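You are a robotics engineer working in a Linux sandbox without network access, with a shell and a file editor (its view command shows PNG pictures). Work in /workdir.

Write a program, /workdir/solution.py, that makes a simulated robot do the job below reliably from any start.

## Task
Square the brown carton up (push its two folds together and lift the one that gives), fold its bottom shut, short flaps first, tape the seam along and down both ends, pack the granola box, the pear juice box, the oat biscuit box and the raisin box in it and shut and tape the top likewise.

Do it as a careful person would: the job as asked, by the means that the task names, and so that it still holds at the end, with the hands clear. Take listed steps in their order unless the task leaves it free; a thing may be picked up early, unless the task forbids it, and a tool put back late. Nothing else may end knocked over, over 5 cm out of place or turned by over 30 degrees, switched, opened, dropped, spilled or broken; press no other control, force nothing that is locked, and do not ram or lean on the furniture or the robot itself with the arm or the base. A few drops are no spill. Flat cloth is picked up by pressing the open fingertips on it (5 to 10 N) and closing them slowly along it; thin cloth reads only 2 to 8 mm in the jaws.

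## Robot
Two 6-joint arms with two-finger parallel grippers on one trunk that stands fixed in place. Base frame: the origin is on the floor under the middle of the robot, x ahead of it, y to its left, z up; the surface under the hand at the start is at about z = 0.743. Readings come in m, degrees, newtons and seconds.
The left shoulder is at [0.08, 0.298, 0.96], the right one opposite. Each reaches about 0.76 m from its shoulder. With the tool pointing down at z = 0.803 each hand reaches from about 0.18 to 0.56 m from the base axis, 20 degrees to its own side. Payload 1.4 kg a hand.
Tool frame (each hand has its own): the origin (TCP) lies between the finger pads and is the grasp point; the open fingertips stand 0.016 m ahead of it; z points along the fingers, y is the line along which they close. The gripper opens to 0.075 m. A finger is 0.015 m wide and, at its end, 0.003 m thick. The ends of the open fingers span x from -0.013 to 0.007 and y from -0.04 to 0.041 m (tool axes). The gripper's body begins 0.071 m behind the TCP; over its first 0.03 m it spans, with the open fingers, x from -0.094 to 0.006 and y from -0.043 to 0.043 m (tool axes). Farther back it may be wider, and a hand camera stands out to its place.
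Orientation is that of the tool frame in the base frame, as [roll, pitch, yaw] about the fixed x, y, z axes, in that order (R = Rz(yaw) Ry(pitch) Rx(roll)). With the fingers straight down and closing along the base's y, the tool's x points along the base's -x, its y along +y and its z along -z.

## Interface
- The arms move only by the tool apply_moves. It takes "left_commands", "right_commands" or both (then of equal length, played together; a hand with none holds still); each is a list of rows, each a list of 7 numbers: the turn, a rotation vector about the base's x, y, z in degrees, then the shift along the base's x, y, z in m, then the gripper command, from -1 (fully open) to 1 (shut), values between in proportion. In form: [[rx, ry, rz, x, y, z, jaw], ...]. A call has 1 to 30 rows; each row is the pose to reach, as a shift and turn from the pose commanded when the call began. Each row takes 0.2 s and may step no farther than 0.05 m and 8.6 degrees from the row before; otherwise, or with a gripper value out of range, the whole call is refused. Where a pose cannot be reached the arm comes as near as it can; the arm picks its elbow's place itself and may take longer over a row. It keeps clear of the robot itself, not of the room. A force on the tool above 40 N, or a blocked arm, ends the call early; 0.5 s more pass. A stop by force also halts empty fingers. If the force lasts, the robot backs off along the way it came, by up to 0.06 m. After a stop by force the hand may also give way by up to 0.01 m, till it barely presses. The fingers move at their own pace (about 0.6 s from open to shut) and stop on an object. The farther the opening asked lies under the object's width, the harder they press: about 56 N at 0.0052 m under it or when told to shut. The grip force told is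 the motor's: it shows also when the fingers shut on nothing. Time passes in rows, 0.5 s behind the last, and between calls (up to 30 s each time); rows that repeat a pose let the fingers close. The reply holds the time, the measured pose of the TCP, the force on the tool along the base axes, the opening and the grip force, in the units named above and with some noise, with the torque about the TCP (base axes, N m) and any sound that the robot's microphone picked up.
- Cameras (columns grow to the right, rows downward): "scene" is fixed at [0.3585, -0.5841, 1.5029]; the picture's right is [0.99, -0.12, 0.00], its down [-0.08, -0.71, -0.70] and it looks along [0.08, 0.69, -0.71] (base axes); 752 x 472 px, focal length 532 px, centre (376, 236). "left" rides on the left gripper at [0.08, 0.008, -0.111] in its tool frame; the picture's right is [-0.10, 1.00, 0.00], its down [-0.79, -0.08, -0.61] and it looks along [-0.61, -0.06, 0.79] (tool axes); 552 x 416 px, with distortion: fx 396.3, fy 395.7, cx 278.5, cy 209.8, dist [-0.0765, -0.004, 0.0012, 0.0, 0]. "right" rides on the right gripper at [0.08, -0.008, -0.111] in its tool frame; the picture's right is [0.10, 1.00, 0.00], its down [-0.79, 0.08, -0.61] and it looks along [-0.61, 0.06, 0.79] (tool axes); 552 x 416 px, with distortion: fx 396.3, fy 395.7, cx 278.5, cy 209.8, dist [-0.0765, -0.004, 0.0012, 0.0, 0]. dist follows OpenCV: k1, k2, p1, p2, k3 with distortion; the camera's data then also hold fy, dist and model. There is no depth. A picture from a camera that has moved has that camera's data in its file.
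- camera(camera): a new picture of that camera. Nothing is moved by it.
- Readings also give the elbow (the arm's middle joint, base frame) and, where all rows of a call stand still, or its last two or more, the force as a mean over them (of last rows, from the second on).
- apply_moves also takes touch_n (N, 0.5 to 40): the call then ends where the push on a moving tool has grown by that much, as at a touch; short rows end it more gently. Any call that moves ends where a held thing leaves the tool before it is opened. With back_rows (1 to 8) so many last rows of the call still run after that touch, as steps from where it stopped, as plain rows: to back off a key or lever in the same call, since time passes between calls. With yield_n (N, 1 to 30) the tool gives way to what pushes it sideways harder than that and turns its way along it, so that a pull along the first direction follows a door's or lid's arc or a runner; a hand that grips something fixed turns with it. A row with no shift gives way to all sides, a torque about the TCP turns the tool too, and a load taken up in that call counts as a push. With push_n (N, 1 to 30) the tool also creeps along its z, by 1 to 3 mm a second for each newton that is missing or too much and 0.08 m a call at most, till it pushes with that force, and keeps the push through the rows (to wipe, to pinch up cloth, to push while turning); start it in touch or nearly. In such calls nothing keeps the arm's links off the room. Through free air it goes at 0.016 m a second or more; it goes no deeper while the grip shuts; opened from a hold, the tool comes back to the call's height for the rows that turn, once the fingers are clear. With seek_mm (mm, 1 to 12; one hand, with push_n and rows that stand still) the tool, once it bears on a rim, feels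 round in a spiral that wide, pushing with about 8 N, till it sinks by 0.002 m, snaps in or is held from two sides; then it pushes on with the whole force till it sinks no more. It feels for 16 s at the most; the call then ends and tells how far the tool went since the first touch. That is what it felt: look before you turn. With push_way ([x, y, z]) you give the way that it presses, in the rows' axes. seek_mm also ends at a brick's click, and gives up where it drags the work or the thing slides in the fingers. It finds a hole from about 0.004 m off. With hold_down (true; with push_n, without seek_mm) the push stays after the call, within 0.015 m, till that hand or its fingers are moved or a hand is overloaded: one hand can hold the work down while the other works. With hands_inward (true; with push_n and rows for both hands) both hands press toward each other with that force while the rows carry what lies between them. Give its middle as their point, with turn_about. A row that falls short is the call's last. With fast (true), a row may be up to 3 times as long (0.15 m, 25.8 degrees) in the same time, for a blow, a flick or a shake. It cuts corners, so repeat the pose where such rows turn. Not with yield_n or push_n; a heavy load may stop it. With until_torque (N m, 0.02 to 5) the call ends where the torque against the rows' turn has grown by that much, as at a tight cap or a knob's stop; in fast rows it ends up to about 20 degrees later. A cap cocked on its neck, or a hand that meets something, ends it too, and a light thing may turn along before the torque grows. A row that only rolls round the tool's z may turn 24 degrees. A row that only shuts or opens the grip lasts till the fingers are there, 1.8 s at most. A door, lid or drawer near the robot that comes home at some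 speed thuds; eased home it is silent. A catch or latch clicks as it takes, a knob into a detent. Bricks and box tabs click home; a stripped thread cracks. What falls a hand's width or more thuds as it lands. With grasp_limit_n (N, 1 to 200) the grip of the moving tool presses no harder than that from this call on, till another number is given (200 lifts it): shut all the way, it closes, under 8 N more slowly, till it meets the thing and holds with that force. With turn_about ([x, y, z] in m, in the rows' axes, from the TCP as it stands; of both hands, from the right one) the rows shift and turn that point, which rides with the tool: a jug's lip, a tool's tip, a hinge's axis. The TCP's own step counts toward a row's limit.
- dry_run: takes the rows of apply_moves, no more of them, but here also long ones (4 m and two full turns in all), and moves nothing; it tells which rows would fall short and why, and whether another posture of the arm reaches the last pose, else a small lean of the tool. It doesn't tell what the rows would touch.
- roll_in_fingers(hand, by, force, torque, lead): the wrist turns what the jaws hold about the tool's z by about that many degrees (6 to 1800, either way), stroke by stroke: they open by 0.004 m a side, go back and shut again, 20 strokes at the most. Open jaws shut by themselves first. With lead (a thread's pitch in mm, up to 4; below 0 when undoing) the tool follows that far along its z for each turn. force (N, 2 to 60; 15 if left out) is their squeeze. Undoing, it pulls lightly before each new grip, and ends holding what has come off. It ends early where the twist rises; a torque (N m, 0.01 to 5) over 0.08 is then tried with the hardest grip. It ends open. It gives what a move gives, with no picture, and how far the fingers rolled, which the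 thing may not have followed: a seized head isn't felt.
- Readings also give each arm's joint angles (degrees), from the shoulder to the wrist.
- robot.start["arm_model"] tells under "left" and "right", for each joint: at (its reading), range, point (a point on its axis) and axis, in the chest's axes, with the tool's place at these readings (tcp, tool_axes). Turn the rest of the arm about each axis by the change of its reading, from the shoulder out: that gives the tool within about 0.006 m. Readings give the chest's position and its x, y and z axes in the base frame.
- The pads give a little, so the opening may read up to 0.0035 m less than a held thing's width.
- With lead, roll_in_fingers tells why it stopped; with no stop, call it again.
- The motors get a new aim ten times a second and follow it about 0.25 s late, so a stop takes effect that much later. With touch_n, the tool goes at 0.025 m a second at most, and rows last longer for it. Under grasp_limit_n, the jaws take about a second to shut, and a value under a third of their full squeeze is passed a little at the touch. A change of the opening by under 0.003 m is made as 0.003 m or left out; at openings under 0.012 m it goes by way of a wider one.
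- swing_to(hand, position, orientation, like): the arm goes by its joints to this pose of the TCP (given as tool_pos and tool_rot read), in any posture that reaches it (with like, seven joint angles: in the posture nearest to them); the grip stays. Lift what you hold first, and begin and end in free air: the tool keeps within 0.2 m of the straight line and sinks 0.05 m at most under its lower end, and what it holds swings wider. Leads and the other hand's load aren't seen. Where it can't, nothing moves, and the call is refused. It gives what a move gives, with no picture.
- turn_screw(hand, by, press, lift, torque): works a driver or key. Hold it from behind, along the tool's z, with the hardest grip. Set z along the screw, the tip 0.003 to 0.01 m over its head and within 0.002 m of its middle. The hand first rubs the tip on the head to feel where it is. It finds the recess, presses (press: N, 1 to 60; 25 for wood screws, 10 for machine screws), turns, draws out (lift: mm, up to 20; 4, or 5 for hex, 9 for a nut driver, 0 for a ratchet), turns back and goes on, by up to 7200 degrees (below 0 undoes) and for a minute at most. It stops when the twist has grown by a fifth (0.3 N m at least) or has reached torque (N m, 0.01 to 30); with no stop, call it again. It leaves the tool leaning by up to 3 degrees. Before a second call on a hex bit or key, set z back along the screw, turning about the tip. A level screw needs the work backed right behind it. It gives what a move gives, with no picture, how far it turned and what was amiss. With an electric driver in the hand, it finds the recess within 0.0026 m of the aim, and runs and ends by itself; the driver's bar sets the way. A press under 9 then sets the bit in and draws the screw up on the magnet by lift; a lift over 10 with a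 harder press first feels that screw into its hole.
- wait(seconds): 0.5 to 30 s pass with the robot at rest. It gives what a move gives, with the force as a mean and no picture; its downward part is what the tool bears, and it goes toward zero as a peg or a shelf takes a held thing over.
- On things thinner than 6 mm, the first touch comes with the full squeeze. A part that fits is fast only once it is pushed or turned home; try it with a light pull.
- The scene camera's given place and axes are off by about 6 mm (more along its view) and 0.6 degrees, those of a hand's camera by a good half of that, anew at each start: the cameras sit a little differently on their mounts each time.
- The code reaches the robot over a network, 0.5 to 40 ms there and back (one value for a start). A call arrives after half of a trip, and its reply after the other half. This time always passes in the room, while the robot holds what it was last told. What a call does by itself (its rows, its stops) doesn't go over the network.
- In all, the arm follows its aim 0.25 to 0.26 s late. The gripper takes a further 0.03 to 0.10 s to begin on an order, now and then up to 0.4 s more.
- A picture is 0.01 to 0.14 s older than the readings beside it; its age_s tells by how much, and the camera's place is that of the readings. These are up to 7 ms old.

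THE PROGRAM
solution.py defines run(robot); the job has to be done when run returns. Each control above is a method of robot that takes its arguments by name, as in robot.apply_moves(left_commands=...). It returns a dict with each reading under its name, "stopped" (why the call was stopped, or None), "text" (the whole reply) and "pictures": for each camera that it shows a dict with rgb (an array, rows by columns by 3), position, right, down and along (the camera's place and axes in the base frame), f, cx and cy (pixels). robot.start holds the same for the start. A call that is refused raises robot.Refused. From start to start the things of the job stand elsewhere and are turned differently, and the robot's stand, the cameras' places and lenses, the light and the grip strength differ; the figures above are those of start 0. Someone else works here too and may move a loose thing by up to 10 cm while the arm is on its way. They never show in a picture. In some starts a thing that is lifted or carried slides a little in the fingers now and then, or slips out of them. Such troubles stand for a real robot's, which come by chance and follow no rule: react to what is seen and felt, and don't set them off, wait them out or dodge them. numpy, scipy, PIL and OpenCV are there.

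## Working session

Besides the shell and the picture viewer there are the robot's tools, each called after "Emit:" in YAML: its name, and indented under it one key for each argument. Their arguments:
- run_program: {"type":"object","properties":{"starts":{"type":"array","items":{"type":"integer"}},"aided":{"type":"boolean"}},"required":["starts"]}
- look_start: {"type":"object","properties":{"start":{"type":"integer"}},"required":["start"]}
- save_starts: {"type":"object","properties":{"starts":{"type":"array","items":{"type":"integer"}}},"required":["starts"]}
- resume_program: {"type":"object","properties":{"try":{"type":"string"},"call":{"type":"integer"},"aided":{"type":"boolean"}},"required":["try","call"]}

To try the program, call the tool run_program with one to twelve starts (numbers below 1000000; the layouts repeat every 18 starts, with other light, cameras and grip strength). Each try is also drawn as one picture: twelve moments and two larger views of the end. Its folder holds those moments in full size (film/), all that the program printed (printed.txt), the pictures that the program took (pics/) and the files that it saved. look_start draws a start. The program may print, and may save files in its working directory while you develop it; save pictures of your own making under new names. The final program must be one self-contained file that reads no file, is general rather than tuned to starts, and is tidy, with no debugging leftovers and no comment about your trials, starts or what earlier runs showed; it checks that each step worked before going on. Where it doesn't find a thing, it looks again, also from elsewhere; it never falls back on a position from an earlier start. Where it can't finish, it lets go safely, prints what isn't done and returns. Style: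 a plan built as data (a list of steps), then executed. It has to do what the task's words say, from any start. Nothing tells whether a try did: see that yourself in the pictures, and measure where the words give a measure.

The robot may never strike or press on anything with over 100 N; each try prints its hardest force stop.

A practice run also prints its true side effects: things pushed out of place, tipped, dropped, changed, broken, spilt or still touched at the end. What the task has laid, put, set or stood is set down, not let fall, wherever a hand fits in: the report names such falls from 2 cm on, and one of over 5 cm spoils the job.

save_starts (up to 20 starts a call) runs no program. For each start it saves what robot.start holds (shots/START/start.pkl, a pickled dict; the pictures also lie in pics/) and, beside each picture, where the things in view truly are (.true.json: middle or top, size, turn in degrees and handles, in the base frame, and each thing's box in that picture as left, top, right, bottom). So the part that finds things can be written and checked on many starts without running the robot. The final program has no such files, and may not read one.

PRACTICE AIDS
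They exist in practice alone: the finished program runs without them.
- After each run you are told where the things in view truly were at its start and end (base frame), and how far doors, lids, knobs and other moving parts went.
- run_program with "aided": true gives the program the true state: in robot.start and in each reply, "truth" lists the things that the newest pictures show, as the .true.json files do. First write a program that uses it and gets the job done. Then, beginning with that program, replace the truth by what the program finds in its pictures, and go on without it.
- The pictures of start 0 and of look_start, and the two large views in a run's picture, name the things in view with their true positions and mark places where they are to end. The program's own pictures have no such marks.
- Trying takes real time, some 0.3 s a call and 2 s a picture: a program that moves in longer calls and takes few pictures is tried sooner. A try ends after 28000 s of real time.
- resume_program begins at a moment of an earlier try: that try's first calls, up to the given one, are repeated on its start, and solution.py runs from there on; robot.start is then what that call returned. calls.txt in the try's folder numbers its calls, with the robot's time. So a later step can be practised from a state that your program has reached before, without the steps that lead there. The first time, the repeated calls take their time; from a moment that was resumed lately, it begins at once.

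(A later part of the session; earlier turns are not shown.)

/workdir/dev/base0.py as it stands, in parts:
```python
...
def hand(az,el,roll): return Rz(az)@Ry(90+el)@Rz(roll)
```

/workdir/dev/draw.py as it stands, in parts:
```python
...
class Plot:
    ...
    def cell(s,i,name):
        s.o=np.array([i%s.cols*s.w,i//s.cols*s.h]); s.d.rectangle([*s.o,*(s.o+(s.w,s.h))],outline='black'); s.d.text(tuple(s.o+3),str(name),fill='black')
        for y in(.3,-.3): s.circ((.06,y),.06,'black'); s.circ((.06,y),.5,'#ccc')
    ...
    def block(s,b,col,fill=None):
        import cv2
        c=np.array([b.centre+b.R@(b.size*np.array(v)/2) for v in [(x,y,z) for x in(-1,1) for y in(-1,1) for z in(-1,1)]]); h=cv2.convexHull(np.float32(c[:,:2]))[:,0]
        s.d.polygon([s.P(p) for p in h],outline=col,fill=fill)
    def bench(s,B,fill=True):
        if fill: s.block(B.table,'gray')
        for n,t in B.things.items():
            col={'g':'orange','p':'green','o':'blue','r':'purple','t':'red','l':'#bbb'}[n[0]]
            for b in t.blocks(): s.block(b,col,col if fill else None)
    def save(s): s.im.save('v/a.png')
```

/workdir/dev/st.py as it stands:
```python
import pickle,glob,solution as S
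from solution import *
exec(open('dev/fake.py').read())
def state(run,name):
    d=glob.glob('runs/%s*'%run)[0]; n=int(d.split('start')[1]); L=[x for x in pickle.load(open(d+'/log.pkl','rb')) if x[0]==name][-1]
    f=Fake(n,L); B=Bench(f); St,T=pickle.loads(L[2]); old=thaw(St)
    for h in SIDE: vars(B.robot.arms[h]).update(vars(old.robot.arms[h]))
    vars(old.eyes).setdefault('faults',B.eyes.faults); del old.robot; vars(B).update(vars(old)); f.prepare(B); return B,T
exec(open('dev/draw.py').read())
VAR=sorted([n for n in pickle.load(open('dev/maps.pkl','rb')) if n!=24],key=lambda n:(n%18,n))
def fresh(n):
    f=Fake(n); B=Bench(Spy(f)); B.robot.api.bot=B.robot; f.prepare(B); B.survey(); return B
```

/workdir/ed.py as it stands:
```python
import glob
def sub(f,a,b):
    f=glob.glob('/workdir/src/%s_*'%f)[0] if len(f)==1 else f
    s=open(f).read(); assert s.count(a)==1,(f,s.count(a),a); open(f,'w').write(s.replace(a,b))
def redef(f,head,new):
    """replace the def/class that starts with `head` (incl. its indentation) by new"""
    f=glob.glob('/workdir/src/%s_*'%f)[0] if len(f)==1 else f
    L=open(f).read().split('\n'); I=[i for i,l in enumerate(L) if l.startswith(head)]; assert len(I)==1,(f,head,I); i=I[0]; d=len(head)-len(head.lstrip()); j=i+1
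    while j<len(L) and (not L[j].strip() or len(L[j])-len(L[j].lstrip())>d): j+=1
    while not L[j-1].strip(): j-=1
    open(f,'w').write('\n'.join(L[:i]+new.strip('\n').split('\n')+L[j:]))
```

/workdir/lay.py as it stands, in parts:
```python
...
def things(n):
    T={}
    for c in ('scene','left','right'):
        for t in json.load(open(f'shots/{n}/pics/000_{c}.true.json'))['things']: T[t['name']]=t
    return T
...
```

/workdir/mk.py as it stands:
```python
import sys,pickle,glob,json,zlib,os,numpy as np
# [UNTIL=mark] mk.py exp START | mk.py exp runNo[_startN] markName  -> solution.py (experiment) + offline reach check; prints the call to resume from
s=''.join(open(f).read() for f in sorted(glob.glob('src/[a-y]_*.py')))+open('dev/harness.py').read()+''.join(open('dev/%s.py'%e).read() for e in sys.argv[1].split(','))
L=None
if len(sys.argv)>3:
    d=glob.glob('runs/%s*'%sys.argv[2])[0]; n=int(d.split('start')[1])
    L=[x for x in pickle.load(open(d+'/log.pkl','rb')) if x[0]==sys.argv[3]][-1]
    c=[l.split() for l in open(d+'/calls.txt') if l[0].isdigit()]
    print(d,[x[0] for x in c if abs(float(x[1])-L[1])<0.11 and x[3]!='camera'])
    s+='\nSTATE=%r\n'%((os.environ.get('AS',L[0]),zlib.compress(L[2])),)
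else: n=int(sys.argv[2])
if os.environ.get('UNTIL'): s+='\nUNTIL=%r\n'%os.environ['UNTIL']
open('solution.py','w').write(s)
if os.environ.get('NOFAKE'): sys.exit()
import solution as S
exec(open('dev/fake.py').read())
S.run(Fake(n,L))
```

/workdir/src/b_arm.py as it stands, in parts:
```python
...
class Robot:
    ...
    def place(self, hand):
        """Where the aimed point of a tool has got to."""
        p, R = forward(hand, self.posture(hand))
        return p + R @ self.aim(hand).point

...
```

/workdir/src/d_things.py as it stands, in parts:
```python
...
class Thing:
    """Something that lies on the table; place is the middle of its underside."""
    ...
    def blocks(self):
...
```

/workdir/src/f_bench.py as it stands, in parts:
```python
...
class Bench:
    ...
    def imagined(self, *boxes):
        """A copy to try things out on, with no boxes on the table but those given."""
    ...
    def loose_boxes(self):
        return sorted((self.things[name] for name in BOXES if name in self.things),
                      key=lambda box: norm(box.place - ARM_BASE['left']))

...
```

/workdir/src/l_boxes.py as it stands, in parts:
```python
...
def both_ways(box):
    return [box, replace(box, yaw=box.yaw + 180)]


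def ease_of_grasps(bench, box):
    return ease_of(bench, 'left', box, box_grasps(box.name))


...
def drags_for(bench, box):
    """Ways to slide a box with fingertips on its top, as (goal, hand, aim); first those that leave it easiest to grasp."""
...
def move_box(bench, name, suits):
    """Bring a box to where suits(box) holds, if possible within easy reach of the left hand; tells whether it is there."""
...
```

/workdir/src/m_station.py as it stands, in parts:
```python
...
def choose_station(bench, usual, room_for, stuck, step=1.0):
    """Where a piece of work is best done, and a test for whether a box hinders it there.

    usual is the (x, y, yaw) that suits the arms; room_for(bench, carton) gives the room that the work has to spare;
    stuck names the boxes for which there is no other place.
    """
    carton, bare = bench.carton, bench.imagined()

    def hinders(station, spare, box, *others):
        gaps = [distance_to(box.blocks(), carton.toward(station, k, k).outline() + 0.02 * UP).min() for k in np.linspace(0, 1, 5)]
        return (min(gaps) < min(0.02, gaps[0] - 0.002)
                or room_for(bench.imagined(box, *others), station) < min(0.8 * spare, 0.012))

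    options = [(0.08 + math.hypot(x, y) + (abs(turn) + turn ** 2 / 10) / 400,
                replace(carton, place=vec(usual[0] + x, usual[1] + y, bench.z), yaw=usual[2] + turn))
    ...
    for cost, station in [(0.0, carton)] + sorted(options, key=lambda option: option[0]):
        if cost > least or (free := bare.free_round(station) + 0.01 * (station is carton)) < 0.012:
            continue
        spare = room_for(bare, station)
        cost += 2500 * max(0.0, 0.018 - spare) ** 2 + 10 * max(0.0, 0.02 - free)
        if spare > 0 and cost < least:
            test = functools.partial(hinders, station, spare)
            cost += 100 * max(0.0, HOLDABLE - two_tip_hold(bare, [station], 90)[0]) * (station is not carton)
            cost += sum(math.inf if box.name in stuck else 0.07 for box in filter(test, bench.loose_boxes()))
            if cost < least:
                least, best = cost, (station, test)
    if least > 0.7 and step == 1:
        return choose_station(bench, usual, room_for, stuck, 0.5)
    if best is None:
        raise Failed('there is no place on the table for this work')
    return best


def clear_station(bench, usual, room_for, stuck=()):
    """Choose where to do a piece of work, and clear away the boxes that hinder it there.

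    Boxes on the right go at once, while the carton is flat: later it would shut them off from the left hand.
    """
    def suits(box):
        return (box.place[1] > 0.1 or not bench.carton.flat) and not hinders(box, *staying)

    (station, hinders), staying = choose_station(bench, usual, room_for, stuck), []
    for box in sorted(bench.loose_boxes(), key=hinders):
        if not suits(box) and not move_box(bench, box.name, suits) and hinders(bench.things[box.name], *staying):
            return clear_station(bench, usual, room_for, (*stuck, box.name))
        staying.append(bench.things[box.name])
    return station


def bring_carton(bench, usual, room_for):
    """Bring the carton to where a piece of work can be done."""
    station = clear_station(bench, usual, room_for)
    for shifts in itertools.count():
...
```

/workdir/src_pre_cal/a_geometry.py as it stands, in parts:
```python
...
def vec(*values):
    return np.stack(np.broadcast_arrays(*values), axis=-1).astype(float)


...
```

```bash
cd /workdir && cat dev/draw.py; sed -n 1,114p src/e_carton.py
```

```text
from PIL import Image,ImageDraw
import numpy as np
class Plot:
    def __init__(s,n,cols=7,k=190):
        s.k=k; s.w=int(1.6*k); s.h=int(1.05*k); s.cols=cols; s.im=Image.new('RGB',(s.w*cols,s.h*-(-n//cols)),'white'); s.d=ImageDraw.Draw(s.im)
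    def cell(s,i,name):
        s.o=np.array([i%s.cols*s.w,i//s.cols*s.h]); s.d.rectangle([*s.o,*(s.o+(s.w,s.h))],outline='black'); s.d.text(tuple(s.o+3),str(name),fill='black')
        for y in(.3,-.3): s.circ((.06,y),.06,'black'); s.circ((.06,y),.5,'#ccc')
    def P(s,p): return tuple(s.o+np.array([(.75-p[1])*s.k,(1.05-p[0])*s.k]))
    def circ(s,c,r,col):
        a=np.linspace(-1.7,1.7,30) if r>.2 else np.linspace(0,6.3,20); s.d.line([s.P((c[0]+r*np.cos(t),c[1]+r*np.sin(t))) for t in a],fill=col)
    def block(s,b,col,fill=None):
        import cv2
        c=np.array([b.centre+b.R@(b.size*np.array(v)/2) for v in [(x,y,z) for x in(-1,1) for y in(-1,1) for z in(-1,1)]]); h=cv2.convexHull(np.float32(c[:,:2]))[:,0]
        s.d.polygon([s.P(p) for p in h],outline=col,fill=fill)
    def bench(s,B,fill=True):
        if fill: s.block(B.table,'gray')
        for n,t in B.things.items():
            col={'g':'orange','p':'green','o':'blue','r':'purple','t':'red','l':'#bbb'}[n[0]]
            for b in t.blocks(): s.block(b,col,col if fill else None)
    def save(s): s.im.save('v/a.png')


# ---------------------------------------------------------------- the carton

WALLS = {'near': 180, 'far': 0, 'left': 90, 'right': -90}       # where each wall faces, in the carton's axes
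LONG_FLAPS = ('near', 'far')
FOLDED_FLAT = -88.0


@dataclass
class Carton:
    """The carton's own x runs across it, y along its seam and z toward the end that is being closed."""
    place: np.ndarray             # on the table, under the middle of its body
    yaw: float = 0.0              # 0 with the seam running from the robot's right to its left
    tip: float = -90.0            # 0 with that end up, -90 with it toward the robot, -180 with it down
    skew: float = FOLDED_FLAT     # 0 when it is square
    based: bool = False           # whether the other end is taped shut
    flaps: dict = field(default_factory=lambda: dict.fromkeys(WALLS, 0.0))     # 0 open, 90 shut

    @property
    def flat(self):
        return self.skew < -80

    @property
    def shears(self):
        return not (self.tip or self.based or min(self.flaps[name] for name in SIDE) > 70)

    @property
    def R(self):
        return Rz(self.yaw) @ Ry(self.tip)

    @property
    def centre(self):
        below = HEIGHT / 2 + (CARD / 2 if self.based and self.tip >= -90 else FLAP)
        across = WIDTH / 2 * cos(self.skew) + CARD / 2
        return self.place + UP * (below * abs(cos(self.tip)) + across * abs(sin(self.tip)))

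    def at(self, x, y, z):
        return self.centre + turned(self.R, vec(x, y, z))

    def moved(self, by):
        return replace(self, place=self.place + by)

    def folded(self, **angles):
        return replace(self, flaps={**self.flaps, **angles})

    def shut(self):
        return self.folded(**dict.fromkeys(WALLS, 90.0))

    def sprung(self):
        """With the long flaps as they stand when nothing holds them down."""
        return self.folded(**{name: min(self.flaps[name], 55.0) for name in LONG_FLAPS})

    def toward(self, goal, shift, turn):
        return replace(self, place=self.place + (goal.place - self.place) * shift,
                       yaw=self.yaw + (goal.yaw - self.yaw) * turn, tip=self.tip + (goal.tip - self.tip) * turn)

    def wall(self, name):
        """In the carton's axes: a wall's middle, its normal, half its breadth, and the way to its upper crease."""
        if name in LONG_FLAPS:
            side = cos(WALLS[name])
            return side * WIDTH / 2 * Rz(self.skew)[:, 0], side * EX, LENGTH / 2 * EY, HEIGHT / 2 * UP
        along, out, _ = Rz(self.skew).T
        return SIDE[name] * LENGTH / 2 * EY, SIDE[name] * out, WIDTH / 2 * along, (HEIGHT / 2 - CARD) * UP

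    def on_flap(self, name, angle, radius, along=0.0):
        """A point on the outside of a flap that stands at an angle, and the flap's normal."""
        middle, out, half, up = self.wall(name)
        normal = out * cos(angle) + UP * sin(angle)
        local = middle + up + unit(half) * along + (UP * cos(angle) - out * sin(angle)) * radius + normal * CARD / 2
        return self.centre + self.R @ local, self.R @ normal

    def panels(self):
        """For each wall: itself, its flap at the end being closed, and its other flap."""
        parts = []
        for name, angle in self.flaps.items():
            middle, out, half, up = self.wall(name)
            crease = half - 0.003 * unit(half)
            parts += [panel(middle - half - up, 2 * half, 2 * up),
                      panel(middle - crease + up, 2 * crease, FLAP * (UP * cos(angle) - out * sin(angle))),
                      panel(middle - crease - up, 2 * crease, -FLAP * (out if self.based else UP))]
        return self.centre + np.array(parts) @ self.R.T

    def blocks(self, solid=True):
        if self.flat:
            return [replace(Thing(FLAT, self.place, self.yaw - 90).blocks()[0], touchable=True)]
        blocks = [Block(self.centre, self.R, vec(WIDTH * cos(self.skew), LENGTH, HEIGHT), True)] if solid else []
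        for a, b, c, d in self.panels():
            x, y = unit(b - a), unit(d - a)
            blocks.append(Block((a + c) / 2, np.array([x, y, np.cross(x, y)]).T, vec(norm(b - a), norm(d - a), CARD), True))
        return blocks

    def half_extent(self):
        """Half the size of its footprint, across and along the seam."""
        across = HEIGHT / 2 + FLAP if self.tip == -90 else WIDTH / 2
        return vec(across, LENGTH / 2 + WIDTH / 2 * abs(sin(self.skew)), 0)

    def footprint(self):
        return Block(self.place, Rz(self.yaw), 2 * self.half_extent() + UP)

    def outline(self):
        x, y = combinations(np.linspace(-1, 1, 7), np.linspace(-1, 1, 11))
        return self.place + turned(Rz(self.yaw), vec(x, y, 0) * self.half_extent())

    def fitted(self, views, doubt, view_doubt):
        """The carton moved and folded to where its edges are seen; doubt is for place, yaw, skew and flaps."""
        def changed(x):
            return replace(self, place=self.place + x[:3], yaw=self.yaw + x[3], skew=self.skew + x[4],
                           flaps={name: angle + by for (name, angle), by in zip(self.flaps.items(), x[5:])})

        place, yaw, skew, flaps = doubt
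        fit = fit_model(views, lambda x: changed(x).panels(), np.zeros(9), [place, place, 0.002, yaw, skew] + [flaps] * 4,
                        view_doubt, lambda tones: looks_like('card', tones))
        return changed(fit.values), fit
```

```bash
cd /workdir && cat > /tmp/t1.py <<'E'
exec(open('dev/st.py').read())
P=Plot(len(VAR),cols=6,k=170)
for i,n in enumerate(VAR):
    B=fresh(n); P.cell(i,n); P.bench(B); P.block(B.carton.blocks()[0],'brown')
P.save()
E
timeout 300 python3 /tmp/t1.py
```

```text
(no output)
```

View /workdir/v/a.png

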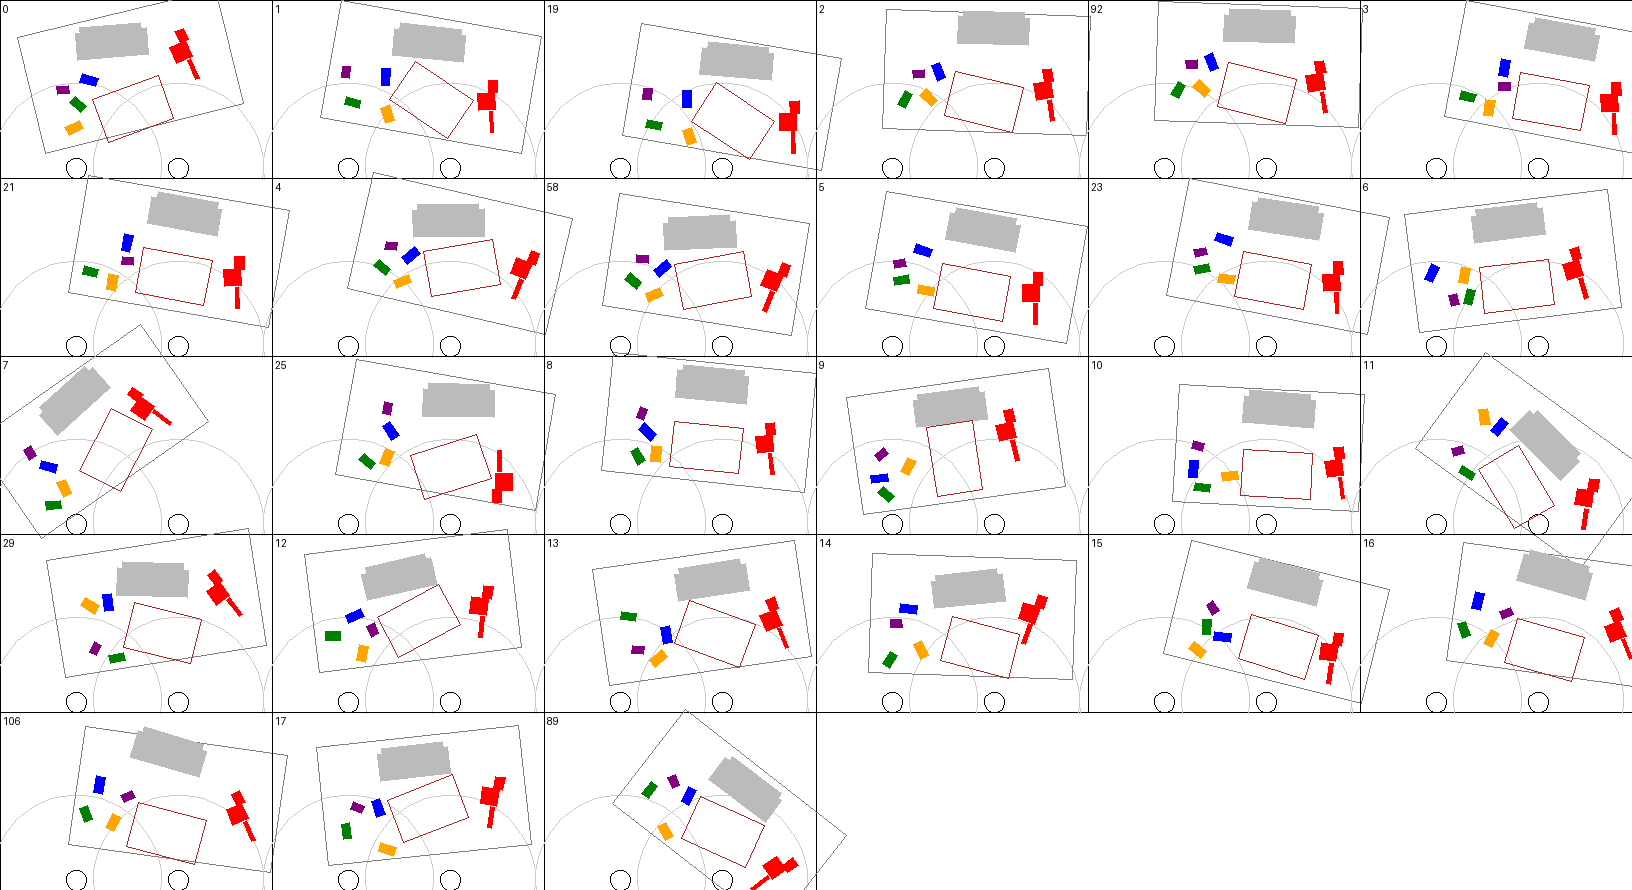

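```bash
cd /workdir && cat > /tmp/t1.py <<'E'
exec(open('dev/st.py').read())
B,T=state('093_start21','pack3')
n='oat biscuit box'
for yaw in (-11,65):
  for x in (.62,.68,.74):
    o=[]
    for y in (0,.04,.08,.12):
        box=B.things[n]=Thing(n,vec(x,y,B.z),yaw)
        g=max(ease_of_grasps(B,w).max() for w in both_ways(box))
        d=[] if g>.004 else S.drags_for(B,box)
        o.append('g%.3f d%d %s'%(g,len(d),'%.3f'%max(ease_of_grasps(B,w).max() for w in both_ways(d[0][0])) if d else ''))
    print(yaw,x,o)
E
timeout 500 python3 /tmp/t1.py
```

```text
-11 0.62 ['g-0.013 d0 ', 'g-0.013 d0 ', 'g0.009 d0 ', 'g0.038 d0 ']
-11 0.68 ['g-0.013 d11 0.023', 'g0.000 d29 0.039', 'g0.023 d0 ', 'g0.031 d0 ']
-11 0.74 ['g-0.068 d6 -0.038', 'g-0.048 d37 0.023', 'g-0.031 d45 0.023', 'g-0.016 d47 0.023']
65 0.62 ['g-0.129 d0 ', 'g-0.111 d0 ', 'g-0.089 d6 0.031', 'g-0.066 d47 0.022']
65 0.68 ['g-0.194 d20 -0.049', 'g-0.174 d26 0.035', 'g-0.152 d45 0.039', 'g-0.128 d50 0.036']
65 0.74 ['g-0.259 d0 ', 'g-0.237 d32 0.036', 'g-0.214 d41 0.038', 'g-0.191 d41 0.035']
```

```bash
cd /workdir && python3 - <<'E'
exec(open('ed.py').read())
redef('m','def clear_station(','''def clear_station(bench, usual, room_for, stuck=()):
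    """Choose where to do a piece of work, and clear away the boxes that hinder it there.

    Boxes on the right go at once, while the carton is flat: later it would shut them off from the left hand.
    """
    def harmless(box):
        return box.name in stuck or not hinders(box, *staying)

    def also_on_the_left(box):
        return box.place[1] > 0.07 and not hinders(box, *staying)

    (station, hinders), staying = choose_station(bench, usual, room_for, stuck), []
    for name in [box.name for box in sorted(bench.loose_boxes(), key=hinders)]:
        wishes = [also_on_the_left] * bench.carton.flat + [harmless]
        if not any(suits(bench.things[name]) or move_box(bench, name, suits) for suits in wishes):
            return clear_station(bench, usual, room_for, (*stuck, name))
        staying.append(bench.things[name])
    return station
''')
sub('m','carton, bare = bench.carton, bench.imagined()','carton, bare = bench.carton, bench.imagined(*(bench.things[name] for name in stuck))')
sub('m','cost += sum(math.inf if box.name in stuck else 0.07 for box in filter(test, bench.loose_boxes()))','cost += sum(0.4 if box.name in stuck else 0.07 for box in filter(test, bench.loose_boxes()))')
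sub('e','return self.skew < -80','return bool(self.skew < -80)')
E
V=6000 timeout 400 python3 mk.py p 093_start23 survey | grep -v lag
```

```text
runs/093_start23 ['24']
  > choose_station (0.45 -0.34 -11) -> (0.42 -0.20 0) spare 0.027 
  > drag oat biscuit box (0.69 -0.05 71) -> (0.72 0.15 71) left z [ 0.72 -0.4  -0.57] nx -0.00
  > pick_up pear juice box (0.52 0.08 281) off 0.000 dip 80
  > put_down (0.42 0.23 -11)
  > pick_up granola box (0.46 -0.07 261) off 0.000 dip 65
  > put_down (0.55 0.21 -10)
  > plan_shift (0.45 -0.34 -11) -> (0.42 -0.20 0)
== mark square 182.5 cpu 8
  > choose_station (0.42 -0.04 0) -> (0.42 -0.04 0) spare 0.027 
  > pinch_flap right at [ 87.  60. 114.] z [-0.19  0.5  -0.84] x [-0.11 -0.87 -0.49]
== mark stand 205.4 cpu 9
  > choose_station (0.41 -0.07 0) -> (0.41 -0.07 0) spare 0.015 
  > pinch_flap right at [-10. 122. 120.] z [ 0.64  0.   -0.77] x [-0.77  0.   -0.64]
  > choose_station (0.41 -0.07 0) -> (0.41 -0.07 0) spare 0.016 
  > pinch_flap right at [ -10. -122.  120.] z [ 0.5   0.   -0.87] x [-0.87 -0.   -0.5 ]
  > choose_station (0.41 -0.07 0) -> (0.41 -0.07 0) spare 0.021 
== mark shorts 273.1 cpu 11
  > choose_station (0.41 -0.07 0) -> (0.43 -0.15 46) spare 0.017 
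  > plan_shift (0.41 -0.07 0) -> (0.43 -0.15 46)
  > choose_station (0.43 -0.15 46) -> (0.43 -0.15 46) spare 0.020 
  > pinch_flap left at [ 87.  15. 123.] z [-0.   -0.77 -0.64] x [-0.    0.64 -0.77]
== mark longs 358.8 cpu 14
  > choose_station (0.43 -0.15 46) -> (0.43 -0.15 46) spare 0.017 
  > pick_up tape gun (0.40 -0.69 362) off -0.080 dip 80
  > put_down (0.40 -0.52 20)
  > pick_up tape gun (0.40 -0.52 20) off -0.060 dip 80
  > put_down (0.40 -0.52 20)
== mark tape 489.2 cpu 17
  > choose_station (0.43 -0.15 46) -> (0.41 0.00 0) spare 0.014 
  > plan_shift (0.43 -0.15 46) -> (0.41 0.00 0)
  > choose_station (0.41 0.00 0) -> (0.41 0.00 0) spare 0.008 
== mark flip 549.8 cpu 24
  > choose_station (0.41 0.00 0) -> (0.41 -0.03 -40) spare 0.018 
  > plan_shift (0.41 0.00 0) -> (0.41 -0.03 -40)
  > pick_up granola box (0.55 0.21 -10) off 0.000 dip 60
      granola box [0.    0.    0.028] [  0. 150.   0.] -12 [-0. -0.  0.]
     packed:
== mark pack1 604.9 cpu 26
  > choose_station (0.41 -0.03 -40) -> (0.41 -0.03 -40) spare 0.018 
  > pick_up pear juice box (0.42 0.23 -11) off 0.000 dip 65
      pear juice box [0.    0.    0.028] [  0. 155.   0.] -12 [-0.  0.  0.]
     packed:
== mark pack2 640.9 cpu 27
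  > choose_station (0.41 -0.03 -40) -> (0.41 -0.03 -40) spare 0.018 
  > pick_up raisin box (0.61 0.09 284) off 0.000 dip 45
  > put_down (0.45 0.23 -10)
  > pick_up raisin box (0.45 0.23 -10) off 0.000 dip 70
      raisin box [0.    0.    0.021] [  0. 160.   0.] -12 [-0.  0. -0.]
     packed:
== mark pack3 699.4 cpu 28
  > choose_station (0.41 -0.03 -40) -> (0.41 -0.03 -40) spare 0.018 
  > drag oat biscuit box (0.72 0.15 71) -> (0.52 0.15 71) left z [ 0.73 -0.47 -0.5 ] nx -0.00
  > pick_up oat biscuit box (0.52 0.15 251) off -0.015 dip 70
      oat biscuit box [-0.015  0.     0.022] [  0. 160.   0.] -12 [-0. -0. -0.]
     packed:
== mark pack4 790.6 cpu 30
  > choose_station (0.41 -0.03 -40) -> (0.41 -0.03 -40) spare 0.021 
  > pinch_flap left at [-10. 122. 120.] z [ 0.34  0.   -0.94] x [-0.94  0.   -0.34]
  > choose_station (0.41 -0.03 -40) -> (0.41 -0.03 -40) spare 0.021 
  > pinch_flap left at [ -10. -122.  120.] z [ 0.34  0.   -0.94] x [-0.94 -0.   -0.34]
  > choose_station (0.41 -0.03 -40) -> (0.46 -0.06 0) spare 0.024 
  > plan_shift (0.41 -0.03 -40) -> (0.46 -0.06 0)
== mark shorts2 875.1 cpu 32
  > choose_station (0.46 -0.06 0) -> (0.43 -0.15 46) spare 0.016 
  > plan_shift (0.46 -0.06 0) -> (0.43 -0.15 46)
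  > choose_station (0.43 -0.15 46) -> (0.43 -0.15 46) spare 0.020 
  > pinch_flap right at [ 87.  15. 123.] z [-0.   -0.34 -0.94] x [-0.    0.94 -0.34]
== mark longs2 964.4 cpu 34
  > choose_station (0.43 -0.15 46) -> (0.43 -0.15 46) spare 0.016 
  > pick_up tape gun (0.40 -0.52 20) off -0.060 dip 80
  > put_down (0.40 -0.52 20)
== mark tape2 1073.7 cpu 35
  > pick_up tape gun (0.40 -0.52 20) off -0.080 dip 80
  > put_down (0.40 -0.69 2)
== mark home 1096.2 cpu 36
== mark clear 1099.5 cpu 36
== mark end 1099.5 cpu 36
```

```bash
cd /workdir && UNTIL=square NOFAKE=1 python3 mk.py p 093_start23 survey
```

```text
runs/093_start23 ['24']
```

Emit:
resume_program:
  try: "093_start23"
  call: 24
  aided: true

```text
start 23: the program ran to its end; ended at 229 s after 140 calls; force stops 0; side effects: none; picture: runs/095_start23/film.png
truly, at the start (base frame, m): brown carton middle [0.464, -0.256, 0.74], turned -101.0 degrees; granola box middle [0.457, -0.068, 0.756], turned -99.0 degrees; brown carton inside top [0.42, -0.248, 0.827], turned -101.0 degrees; pear juice box middle [0.517, 0.076, 0.756], turned 100.0 degrees; oat biscuit box middle [0.692, -0.052, 0.753], turned -109.0 degrees; raisin box middle [0.614, 0.085, 0.75], turned 103.0 degrees; brown carton front bottom flap middle [0.372, -0.239, 0.74], turned to 0.0 degrees (shut 90.0, open 0.0); brown carton left bottom flap middle [0.382, -0.205, 0.747], turned to 0.0 degrees (shut 90.0, open 0.0); brown carton back bottom flap middle [0.341, -0.406, 0.75], turned to 0.0 degrees (shut 90.0, open 0.0); brown carton left wall middle [0.47, -0.222, 0.747], turned to 2.0 degrees (shut 90.0, open 0.0); brown carton back wall middle [0.433, -0.423, 0.75], turned to 178.0 degrees (shut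 90.0, open 0.0); brown carton left top flap middle [0.559, -0.238, 0.747], turned to 0.0 degrees (shut 90.0, open 0.0); brown carton front top flap middle [0.556, -0.273, 0.74], turned to 0.0 degrees (shut 90.0, open 0.0); brown carton back top flap middle [0.525, -0.44, 0.75], turned to 0.0 degrees (shut 90.0, open 0.0)
truly, at the end (base frame, m): brown carton middle [0.411, -0.025, 0.74], turned -88.0 degrees; granola box middle [0.549, 0.212, 0.756], turned -10.0 degrees; pear juice box middle [0.423, 0.232, 0.756], turned 169.0 degrees; oat biscuit box middle [0.715, 0.144, 0.753], turned -105.0 degrees; raisin box middle [0.614, 0.085, 0.75], turned 103.0 degrees; brown carton back bottom flap middle [0.318, -0.028, 0.914], turned to 0.0 degrees (shut 90.0, open 0.0); brown carton right bottom flap middle [0.326, -0.15, 0.827], turned to -0.0 degrees (shut 90.0, open 0.0); brown carton left bottom flap middle [0.318, 0.094, 0.827], turned to 0.0 degrees (shut 90.0, open 0.0); brown carton back wall middle [0.411, -0.025, 0.914], turned to 89.9 degrees (shut 90.0, open 0.0); brown carton right wall middle [0.415, -0.147, 0.827], turned to 90.1 degrees (shut 90.0, open 0.0); brown carton left wall middle [0.407, 0.097, 0.827], turned to 90.1 degrees (shut 90.0, open 0.0); brown carton back top flap middle [0.505, -0.022, 0.914], turned to 0.0 degrees (shut 90.0, open 0.0); brown carton right top flap middle [0.505, -0.144, 0.827], turned to -0.0 degrees (shut 90.0, open 0.0); brown carton front bottom flap middle [0.318, -0.028, 0.74], turned to 0.2 degrees (shut 90.0, open 0.0); brown carton left top flap middle [0.497, 0.1, 0.827], turned to 0.0 degrees (shut 90.0, open 0.0)
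truly, parts that move: brown carton front bottom flap turns from 90 (shut) to 0 (open) degrees: 0 at the start, 0 to 0.2 on the way, 0.2 at the end; brown carton left bottom flap turns from 90 (shut) to 0 (open) degrees: 0 at the start, 0 to 0 on the way, 0 at the end; brown carton back bottom flap turns from 90 (shut) to 0 (open) degrees: 0 at the start, 0 to 0 on the way, 0 at the end; brown carton left wall turns from 90 (shut) to 0 (open) degrees: 2 at the start, 2 to 135 on the way, 90.1 at the end; brown carton back wall turns from 90 (shut) to 0 (open) degrees: 178 at the start, 45 to 178 on the way, 89.9 at the end; brown carton left top flap turns from 90 (shut) to 0 (open) degrees: 0 at the start, 0 to 0 on the way, 0 at the end; brown carton front top flap turns from 90 (shut) to 0 (open) degrees: 0 at the start, 0 to 0.2 on the way, 0.2 at the end; brown carton back top flap turns from 90 (shut) to 0 (open) degrees: 0 at the start, 0 to 0 on the way, 0 at the end
```

```bash
cd /workdir && grep -v locate runs/095*/out.txt | cut -c1-170
```

```text
  > choose_station (0.45 -0.34 -11) -> (0.42 -0.20 0) spare 0.027 
  > drag oat biscuit box (0.69 -0.05 71) -> (0.72 0.15 71) left z [ 0.72 -0.4  -0.57] nx -0.00
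   spot True oat  0,2,-0 | z -2
   spot True oat  -0,-2,1 | z -2
   spot True oat  -2,-3,1 | z -2
   spot True oat  -1,-2,1 | z -2
   spot True oat  -2,-4,1 | z -2
   spot True oat  -1,-2,0 | z -2
   spot True oat  -0,-2,1 | z -2
   spot True oat  0,-1,1 | z -2
   spot True oat  -1,-2,1 | z -2
   spot True oat  -1,-2,1 | z -2
   spot True oat  0,-1,0 | z -2
   spot True oat  -1,-2,1 | z -2
   spot True oat  -2,4,-0 | z -2
  > pick_up pear juice box (0.52 0.08 281) off 0.000 dip 80
   spot True pear 1,-1,0 | z -2
   spot True pear 1,1,0 | z -2
  > put_down (0.42 0.23 -11)
  > pick_up granola box (0.46 -0.07 261) off 0.000 dip 65
   spot True gran -1,-2,0 | z -2
   spot True gran 1,-2,-0 | z -2
  > put_down (0.55 0.21 -10)
  > plan_shift (0.45 -0.34 -11) -> (0.42 -0.20 0)
      lag [-2. 13.  0.] [-1. 13.  0.]
      lag [2. 1. 0.] [-2.  1.  0.]
   see#37 t=180 [ 0.421 -0.193] yaw 1 skew -88 n0 f0 l0 r0 sup 0.83/123 | err [-2.  3. -4.] -0 wall 2.0 
     landed #39 l [ -0. 217.   4.] F [ 3. -4. -5.] | r [  -1. -232.    4.] F [ 2.  1. -5.] span 448 true [ 2. -3.  9.] 0 2.0
     closed #41 l [ -3. 219.   5.] F [-1. -6. -6.] | r [   0. -186.    7.] F [0. 6. 0.] span 404 true [ 1. 17.  9.] -0 2.0
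     pressed #43 l [ -5. 213.   9.] F [ -2. -25.  -4.] | r [  -2. -176.   19.] F [ 0. 27. -1.] span 389 true [-5. 17. 15.] 1 6.0
     raised #45 l [ -4. 218.   5.] F [-1. -7. -6.] | r [   4. -156.   97.] F [-0.  9. -5.] span 385 true [-4. 32. 53.] 2 34.1
   see#48 t=229 [ 0.411 -0.022] yaw 2 skew 0 n-2 f-1 l-1 r-2 sup 0.64/168 | err [-0.  3. -2.] 0 wall 90.1 
== mark square 228.8 cpu 13
== mark end 228.8 cpu 13
```

```bash
cd /workdir; UNTIL=shorts V=2500 python3 mk.py p 093_start3 stand
```

```text
runs/093_start3 ['141']
  > choose_station (0.38 -0.09 8) -> (0.38 -0.09 8) spare 0.019 
  > pinch_flap right at [-10. 122. 120.] z [ 0.5  -0.   -0.87] x [-0.87  0.   -0.5 ]
  > choose_station (0.38 -0.09 8) -> (0.38 -0.09 8) spare 0.019 
  > pinch_flap right at [ -10. -122.  120.] z [ 0.5   0.   -0.87] x [-0.87 -0.   -0.5 ]
  > choose_station (0.38 -0.09 8) -> (0.43 -0.10 0) spare 0.024 
  > pinch_flap left at [-82.  19. 123.] z [-0.05 -0.64 -0.76] x [-0.04  0.77 -0.64]
== mark shorts 342.9 cpu 2
== mark end 342.9 cpu 2
```

Emit:
resume_program:
  try: "093_start3"
  call: 141
  aided: true

```text
start 3: the program ran to its end; ended at 356 s after 61 calls; force stops 1, the hardest at 40 N; side effects: none; picture: runs/096_start3/film.png
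truly, at the start (base frame, m): brown carton middle [0.467, -0.284, 0.746], turned -100.0 degrees; granola box middle [0.412, -0.008, 0.762], turned 172.0 degrees; brown carton inside top [0.423, -0.276, 0.832], turned -100.0 degrees; pear juice box middle [0.474, 0.119, 0.762], turned -103.0 degrees; oat biscuit box middle [0.646, -0.093, 0.759], turned 170.0 degrees; raisin box middle [0.539, -0.097, 0.756], turned -91.0 degrees; brown carton left bottom flap middle [0.384, -0.234, 0.753], turned to 0.0 degrees (shut 90.0, open 0.0); brown carton front bottom flap middle [0.374, -0.268, 0.746], turned to 0.0 degrees (shut 90.0, open 0.0); brown carton left wall middle [0.473, -0.249, 0.753], turned to 2.0 degrees (shut 90.0, open 0.0); brown carton back bottom flap middle [0.345, -0.435, 0.755], turned to 0.0 degrees (shut 90.0, open 0.0); brown carton right bottom flap middle [0.343, -0.471, 0.749], turned to -0.0 degrees (shut 90.0, open 0.0); brown carton back wall middle [0.438, -0.451, 0.755], turned to 178.0 degrees (shut 90.0, open 0.0); brown carton left top flap middle [0.561, -0.265, 0.753], turned to 0.0 degrees (shut 90.0, open 0.0); brown carton front top flap middle [0.559, -0.3, 0.746], turned to 0.0 degrees (shut 90.0, open 0.0); brown carton right wall middle [0.431, -0.486, 0.749], turned to 2.0 degrees (shut 90.0, open 0.0); brown carton back top flap middle [0.53, -0.468, 0.755], turned to 0.0 degrees (shut 90.0, open 0.0)
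truly, at the end (base frame, m): brown carton middle [0.338, -0.098, 0.88], turned -89.0 degrees; granola box middle [0.394, 0.17, 0.762], turned -109.0 degrees; pear juice box middle [0.473, 0.119, 0.762], turned -103.0 degrees; oat biscuit box middle [0.678, 0.087, 0.759], turned 158.0 degrees; raisin box middle [0.563, 0.147, 0.756], turned 43.0 degrees; brown carton front bottom flap middle [0.36, -0.098, 0.968], turned to 31.0 degrees (shut 90.0, open 0.0); brown carton right bottom flap middle [0.427, -0.175, 0.931], turned to 85.0 degrees (shut 90.0, open 0.0); brown carton right wall middle [0.427, -0.218, 0.88], turned to 89.8 degrees (shut 90.0, open 0.0); brown carton left bottom flap middle [0.423, -0.018, 0.93], turned to 85.6 degrees (shut 90.0, open 0.0); brown carton back bottom flap middle [0.511, -0.095, 0.974], turned to 0.4 degrees (shut 90.0, open 0.0); brown carton front top flap middle [0.339, -0.098, 0.787], turned to 1.7 degrees (shut 90.0, open 0.0); brown carton left wall middle [0.423, 0.025, 0.88], turned to 89.8 degrees (shut 90.0, open 0.0); brown carton right top flap middle [0.427, -0.218, 0.79], turned to 0.3 degrees (shut 90.0, open 0.0); brown carton back wall middle [0.512, -0.095, 0.88], turned to 90.2 degrees (shut 90.0, open 0.0); brown carton left top flap middle [0.423, 0.025, 0.79], turned to -0.0 degrees (shut 90.0, open 0.0)
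truly, parts that move: brown carton left bottom flap turns from 90 (shut) to 0 (open) degrees: 0 at the start, -0.9 to 106.2 on the way, 85.6 at the end; brown carton front bottom flap turns from 90 (shut) to 0 (open) degrees: 0 at the start, 0 to 60.2 on the way, 31 at the end; brown carton left wall turns from 90 (shut) to 0 (open) degrees: 2 at the start, 2 to 135 on the way, 89.8 at the end; brown carton back bottom flap turns from 90 (shut) to 0 (open) degrees: 0 at the start, -8.5 to 11.2 on the way, 0.4 at the end; brown carton right bottom flap turns from 90 (shut) to 0 (open) degrees: -0 at the start, -0 to 106.4 on the way, 85 at the end; brown carton back wall turns from 90 (shut) to 0 (open) degrees: 178 at the start, 45 to 178 on the way, 90.2 at the end; brown carton left top flap turns from 90 (shut) to 0 (open) degrees: 0 at the start, 0 to 0 on the way, -0 at the end; brown carton front top flap turns from 90 (shut) to 0 (open) degrees: 0 at the start, -8.7 to 4.6 on the way, 1.7 at the end
```

```bash
cd /workdir && grep -v locate runs/096*/out.txt | cut -c1-170; cat src/i_fold.py
```

```text
  > choose_station (0.38 -0.09 8) -> (0.38 -0.09 8) spare 0.019 
  > pinch_flap right at [-10. 122. 120.] z [ 0.5  -0.   -0.87] x [-0.87  0.   -0.5 ]
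   peek#2 t=274 | err [-4.  3. -2.] -3 wall 87.4 lb=49
       [] l at [-117.  569.  136.] miss [ 0.  2. -2.] F [ 0.1  0.5 -4.3] | r at [-15.  70.  42.] miss [-1.  0.  1.] F [-0.8 -2.   2.6]
   see#5 t=284 [ 0.394 -0.096] yaw 12 skew -3 n4 f-1 l24 r1 sup 0.53/146 | err [ 3. -5. -2.] -0 wall 86.6 lb=25
  > choose_station (0.39 -0.10 12) -> (0.39 -0.10 12) spare 0.021 
  > pinch_flap right at [ -10. -122.  120.] z [ 0.34  0.   -0.94] x [-0.94 -0.   -0.34]
   peek#7 t=299 | err [ 4.  1. -2.] -3 wall 87.3 lb=24 rb=50
       [] l at [-80. 580. 136.] miss [ 1.  2. -2.] F [ 0.1  0.4 -3.7] | r at [ -6. -67.  43.] miss [ 1. -1.  2.] F [-0.6  1.6  1.9]
   see#10 t=308 [ 0.392 -0.1  ] yaw 14 skew -2 n2 f-1 l25 r25 sup 0.51/130 | err [ 3. -3. -2.] -0 wall 88.1 lb=24 rb=25
  > choose_station (0.39 -0.10 14) -> (0.43 -0.10 0) spare 0.024 
  > pinch_flap left at [-84.  17. 123.] z [-0.03 -0.64 -0.77] x [-0.02  0.77 -0.64]
   peek#12 t=320 | err [ 8. -4. -5.] -1 wall 88.2 lb=24 rb=25
   see#15 t=327 [ 0.425 -0.099] yaw 0 skew -2 n3 f-0 l24 r25 sup 0.47/134 | err [ 4. -3. -2.] -1 wall 88.1 lb=24 rb=25
   peek#17 t=334 | err [ 4. -3. -2.] -1 wall 88.1 lb=24 rb=25
   peek#19 t=338 | err [-4.  0. -2.] -1 wall 88.7 ft=-4 lb=106 rb=106
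       [] l at [-47.  76.  -4.] miss [ 7. -1. 13.] F [ 1.4 -0.7 -7.4] | r at [-50. -74.  -9.] miss [2. 2. 8.] F [ 0.5 -1.4 -6.3]
   peek#22 t=347 | err [-10.   1.  -7.] -2 wall 88.5 bt=4 fb=60 lb=98 rb=98
   see#25 t=356 [ 0.43  -0.099] yaw 1 skew -0 n31 f1 l86 r86 sup 0.52/138 | err [ 5. -2. -2.] -0 wall 89.8 fb=31 ft=2 lb=86 rb=85
== mark shorts 355.5 cpu 8
== mark end 355.5 cpu 8


# ---------------------------------------------------------------- folding the flaps

BENT, CREASED = 14, 40            # least angles at which a flap rests once it has been bent, and folded right down


def against_flap(carton, name, tool, angle, radius=0.074, force=0.0, gap=0.0):
    """A tool's aim on a flap that stands at an angle; the tool's own p shifts it along the crease."""
    spot, normal = carton.on_flap(name, angle, radius)
    return tool.shifted(spot + (0.002 + gap) * normal, -force * normal)


def fold_against(bench, hand, name, tool, brace):
    """Fold a flap, pushing harder where it sticks, while the other hand takes up the push at the aim `brace`."""
    robot, carton, other = bench.robot, bench.carton, OTHER[hand]
    crease, outward = carton.on_flap(name, 0, 0)
    angle, radius, force, slid = carton.flaps[name], 0.069, 4.5, ZERO
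    for _ in range(15):
        aim = against_flap(carton, name, tool, angle + 10 + angle / 12, radius, force)
        robot.move(step=0.008, **{hand: aim.shifted(slid, aim.force), other: replace(brace, force=brace.force - aim.force * LEVEL)})
        slid = ((robot.place(other) - brace.p) @ outward) * outward
        tip = robot.place(hand) - crease - slid
        gained = angle_of(tip[2], -tip @ outward) - angle
        angle, force = angle + gained, np.clip(force + (8 - gained) / 4, 4, 11)
        wanted = np.interp(angle, (32, 52), (0.071, 0.06))
        radius = np.clip(radius + 0.7 * (wanted - math.hypot(tip[2], tip @ outward)), 0.046, 0.08)
        peek(bench, 'scene', 'left'); tips(bench, angle, force, radius * 1000)
        if angle > 56:
            bench.carton = carton.moved(slid).folded(**{name: 50.0})
            return bench.carton
    raise Failed(f'the {name} flap does not fold')


def flap_pinch(bench, name, path, left_as):
    """The room to spare, the hand, and its aims for pinching a flap: before, along a path of the carton, and after."""
    lean, along, roll = combinations(range(-70, 71, 10), (-0.6, -0.36, -0.12, 0.12, 0.36, 0.6), (0, 180))
    options, tests = [], []
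    for carton, radius in ((path[0], 0.115), *((carton, 0.073) for carton in path), (left_as, 0.115)):
        spot, normal = carton.on_flap(name, carton.flaps[name], radius)
        _, out, half, _ = carton.wall(name)
        aims = Aim(spot - CARD / 2 * normal + along[:, None] * (carton.R @ half),
                   carton.R @ Rz(heading(out) - 90) @ Rx(carton.flaps[name]) @ Ry(180 - lean) @ Rz(roll), point=ZERO)
        tests.append((aims, bench.surroundings() + carton.blocks()))
    for hand in SIDE:
        spare = bench.robot.comfort(hand, tests, 0.03)
        merit = np.minimum(spare, 0.015) - np.abs(along) / 200 - np.abs(lean) / 30000
        options.append((merit.max(), spare[merit.argmax()], hand, [aims[merit.argmax()] for aims, _ in tests]))
    return max(options, key=lambda option: option[0])[1:]


def crease_pinch(bench, carton, name):
    carton = replace(carton.shut() if name in LONG_FLAPS else carton, skew=0.0)
    return flap_pinch(bench, name, [carton.folded(**{name: angle}) for angle in np.linspace(0, 50, 5)], carton.folded(**{name: 25}))


def carry_by_flap(bench, goal):
    """Move the standing carton by a long flap, as it shears between two fingertips while both its ends are open."""
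    robot, start = bench.robot, bench.carton
    for share, name in itertools.product((1, 0.5, 0.25), LONG_FLAPS):
        end = start.toward(goal, share, share)
        raised = [start.toward(end, k, k).moved(0.008 * UP) for k in (0, 0.5, 1)]
        spare, hand, (before, pinch, *way, after) = flap_pinch(bench, name, [start, *raised, end], end)
        if spare > HOLDABLE:
            pinch_flap(bench, hand, before, pinch)
            bench.carton = end
            robot.move(step=0.012, turn=4, rest=2, **{hand: way})
            peek(bench, 'scene', hand)
            robot.grip(**{hand: 0.04})
            robot.move(**{hand: after})
            bench.look()
            return
    raise Failed('there is no way to carry the carton')


def astride(carton, hand, roll):
    """An open hand astride the near long flap: its inner finger meets a short flap, the outer one, as it rolls, the long."""
    side = SIDE[hand]
    return Aim((roll / 4200 - 0.053) * carton.R[:, 0], carton.R @ slant(-68 * side, 21 + roll / 14, -roll * side),
               point=vec(-0.003, side * (FULL_OPENING / 2 + 0.002), 0.014))


def against_short_flaps(carton, roll, *where, **how):
    return {hand: against_flap(carton, hand, astride(carton, hand, roll), *where, **how) for hand in SIDE}


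def room_for_short_flaps(bench, carton):
    marks = [(15, 0, 0.074, 0, 0.04), (15, 0, 0.01, 0, 0.012), (15, 80), (15, 108, 0.05), (85, 114, 0.05), (85, 95, 0.05)]
    stages = [against_short_flaps(carton, *mark) for mark in marks]
    stages[-1] = each(stages[-1], lambda aim: aim.shifted(-0.1 * aim.R[:, 2]))
    return min(bench.robot.comfort(hand, [(stage[hand], bench.surroundings()) for stage in stages], FULL_OPENING)[0]
               for hand in SIDE) - 0.015


def break_crease(bench, name, usual):
    """Bend a flap for the first time. It is pinched, as the push that this takes would slip off or shear the carton."""
    robot = bench.robot
    bring_carton(bench, usual, lambda scene, carton: crease_pinch(scene, carton, name)[0] + 0.005)
    _, hand, (before, *arc, after) = crease_pinch(bench, bench.carton, name)
    pinch_flap(bench, hand, before, arc[0])
    robot.move(step=0.01, turn=5, rest=10, **{hand: arc[1:]})
    peek(bench, 'scene', hand); tips(bench)
    bench.carton = bench.carton.folded(**{name: 25.0})
    robot.move(rest=0, **{hand: arc[3:1:-1]})
    robot.grip(**{hand: 0.04})
    robot.move(**{hand: after})
    bench.look((0.015, 5, 4, 8), flaps=[name])
    if bench.carton.flaps[name] < BENT:
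        raise Failed(f'the {name} flap does not bend')


def fold_short_flaps(bench):
    """Fold both short flaps in; then roll the hands, so that the near long flap comes over and keeps them down."""
    robot = bench.robot
    for name in SIDE:
        if bench.carton.flaps[name] < BENT:
            break_crease(bench, name, FOLDING_PLACE)
    bring_carton(bench, FOLDING_PLACE, room_for_short_flaps)
    robot.travel(bench.obstacles(), FULL_OPENING, **against_short_flaps(bench.carton, 15, 0, gap=0.04))
    both = functools.partial(against_short_flaps, bench.carton)
    robot.settle(*SIDE)
    robot.move(rest=0, **both(15, 0, 0.07, gap=0.012))
    peek(bench, 'scene', 'left')
    robot.follow([both(15, angle, 0.068 - angle / 5000, min(6, angle / 7 - 2.5)) for angle in range(18, 109, 18)], step=0.01)
    peek(bench, 'scene', 'left'); tips(bench)
    robot.follow([both(roll, angle, 0.049, 7) for roll, angle in ((40, 108), (70, 110), (85, 114))], step=0.01, turn=5)
    robot.grip(left=0.04, right=0.04)
    robot.wait(2.5)
    peek(bench, 'scene', 'left', 'right')
    robot.grip(left=FULL_OPENING, right=FULL_OPENING)
    robot.follow([both(85, 95, 0.05), each(both(85, 95, 0.05), lambda aim: aim.shifted(-0.1 * aim.R[:, 2]))], step=0.012)
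    bench.carton = bench.carton.folded(left=86.0, right=86.0, near=28.0)
    bench.look((0.015, 5, 2, 10), flaps=WALLS)
    if min(bench.carton.flaps[hand] for hand in SIDE) < 70:
        raise Failed('the short flaps do not stay down')


def long_flap_tools(bench, carton):
    """The room to spare and each hand's posture: shut left fingertips on the far side, open right ones on the near.

    The upper right finger pushes the near flap down, and the lower one ends up in front of the near wall.
    """
    swivel, dip, roll = combinations(range(-75, 76, 15), range(15, 66, 10), range(-90, 91, 30))
    aside, steep = combinations(range(-20, 21, 10), (52, 58, 64))
    choices = {'left': (Aim(ZERO, slant(carton.yaw + 180 + swivel, dip, roll)), np.abs(swivel) + np.abs(dip - 35)),
               'right': (Aim(ZERO, slant(carton.yaw + aside, steep, 90), point=TIP + 0.039 * EY), np.abs(aside) + np.abs(steep - 58))}
    tools, least, other = {}, 1.0, None
    for hand, name in (('right', 'near'), ('left', 'far')):
        candidates, awkward = choices[hand]
        tests = [(against_flap(carton, name, candidates, angle, radius),
                  bench.surroundings() + carton.folded(near=angle, far=angle).blocks(), other)
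                 for angle, radius in ((0, 0.0 if hand == 'left' else 0.074), (0, 0.074), (50, 0.074), (90, 0.06))]
        spare = bench.robot.comfort(hand, tests, FULL_OPENING * (hand == 'right'))
        best = np.argmax(np.minimum(spare, 1.5 * ENOUGH) - awkward / 30000)
        tools[hand], least, other = candidates[best], min(least, spare[best]), bench.robot.arms[hand].joints(tests[-1][0][best])[0]
    return least, tools


def room_to_close(bench, carton):
    spare = room_to_tape(bench, carton)
    return spare if spare < 0 else min(spare, long_flap_tools(bench, carton)[0])


def press_long_flaps(bench, names):
    """Fold the near long flap right down and, if it is named too, the far one while the near one is held."""
    robot, flaps = bench.robot, bench.carton.flaps
    tools = long_flap_tools(bench, bench.carton)[1]

    def near(*where, **how):
        return against_flap(bench.carton, 'near', tools['right'], *where, **how)

    def far(*where, **how):
        return against_flap(bench.carton, 'far', tools['left'], *where, **how)

    robot.grip(left=0.0, right=FULL_OPENING)
    robot.travel(bench.obstacles(), left=far(0, 0, gap=0.03), right=near(flaps['near'], gap=0.03))
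    robot.move(step=0.012, left=far(0, 0, gap=0.01), right=near(flaps['near'], gap=0.012))
    robot.settle(*SIDE)
    fold_against(bench, 'right', 'near', tools['right'], far(0, 0))
    robot.move(step=0.008, rest=0, right=near(90, 0.049, 10), left=far(0, 0, gap=0.006))
    robot.move(step=0.015, rest=0, right=near(90, 0.064, 10), left=far(0, 0.02, gap=0.015))
    pressing = {'right': functools.partial(near, radius=0.058)}
    if 'far' in names:
        robot.move(step=0.015, left=far(flaps['far'], gap=0.012))
        robot.settle('left')
        peek(bench, 'scene', 'left'); tips(bench)
        fold_against(bench, 'left', 'far', tools['left'], robot.aim('right'))
        robot.move(step=0.008, left=far(90, 0.066, 9), right=near(90, 0.06, 9))
        pressing['left'] = functools.partial(far, radius=0.068)
    robot.wait(2.5)
    peek(bench, 'scene', 'left', 'right'); tips(bench)
    robot.relax(*SIDE)
    robot.follow([each(pressing, lambda aim_at: aim_at(angle)) for angle in range(90, 10, -15)])
    bench.carton = bench.carton.folded(left=88.0, right=88.0)
    bench.look((0.015, 5, 2, 8), flaps=names)
    if min(bench.carton.flaps[name] for name in names) < CREASED:
        raise Failed('a long flap springs back')


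def fold_long_flaps(bench):
    """The near long flap goes first, as it keeps the short ones out of the way of the far one."""
    bring_carton(bench, TAPING_PLACE, room_to_close)
    if bench.carton.flaps['far'] < BENT:
        press_long_flaps(bench, ['near'])
        break_crease(bench, 'far', TAPING_PLACE)
    press_long_flaps(bench, LONG_FLAPS)
```

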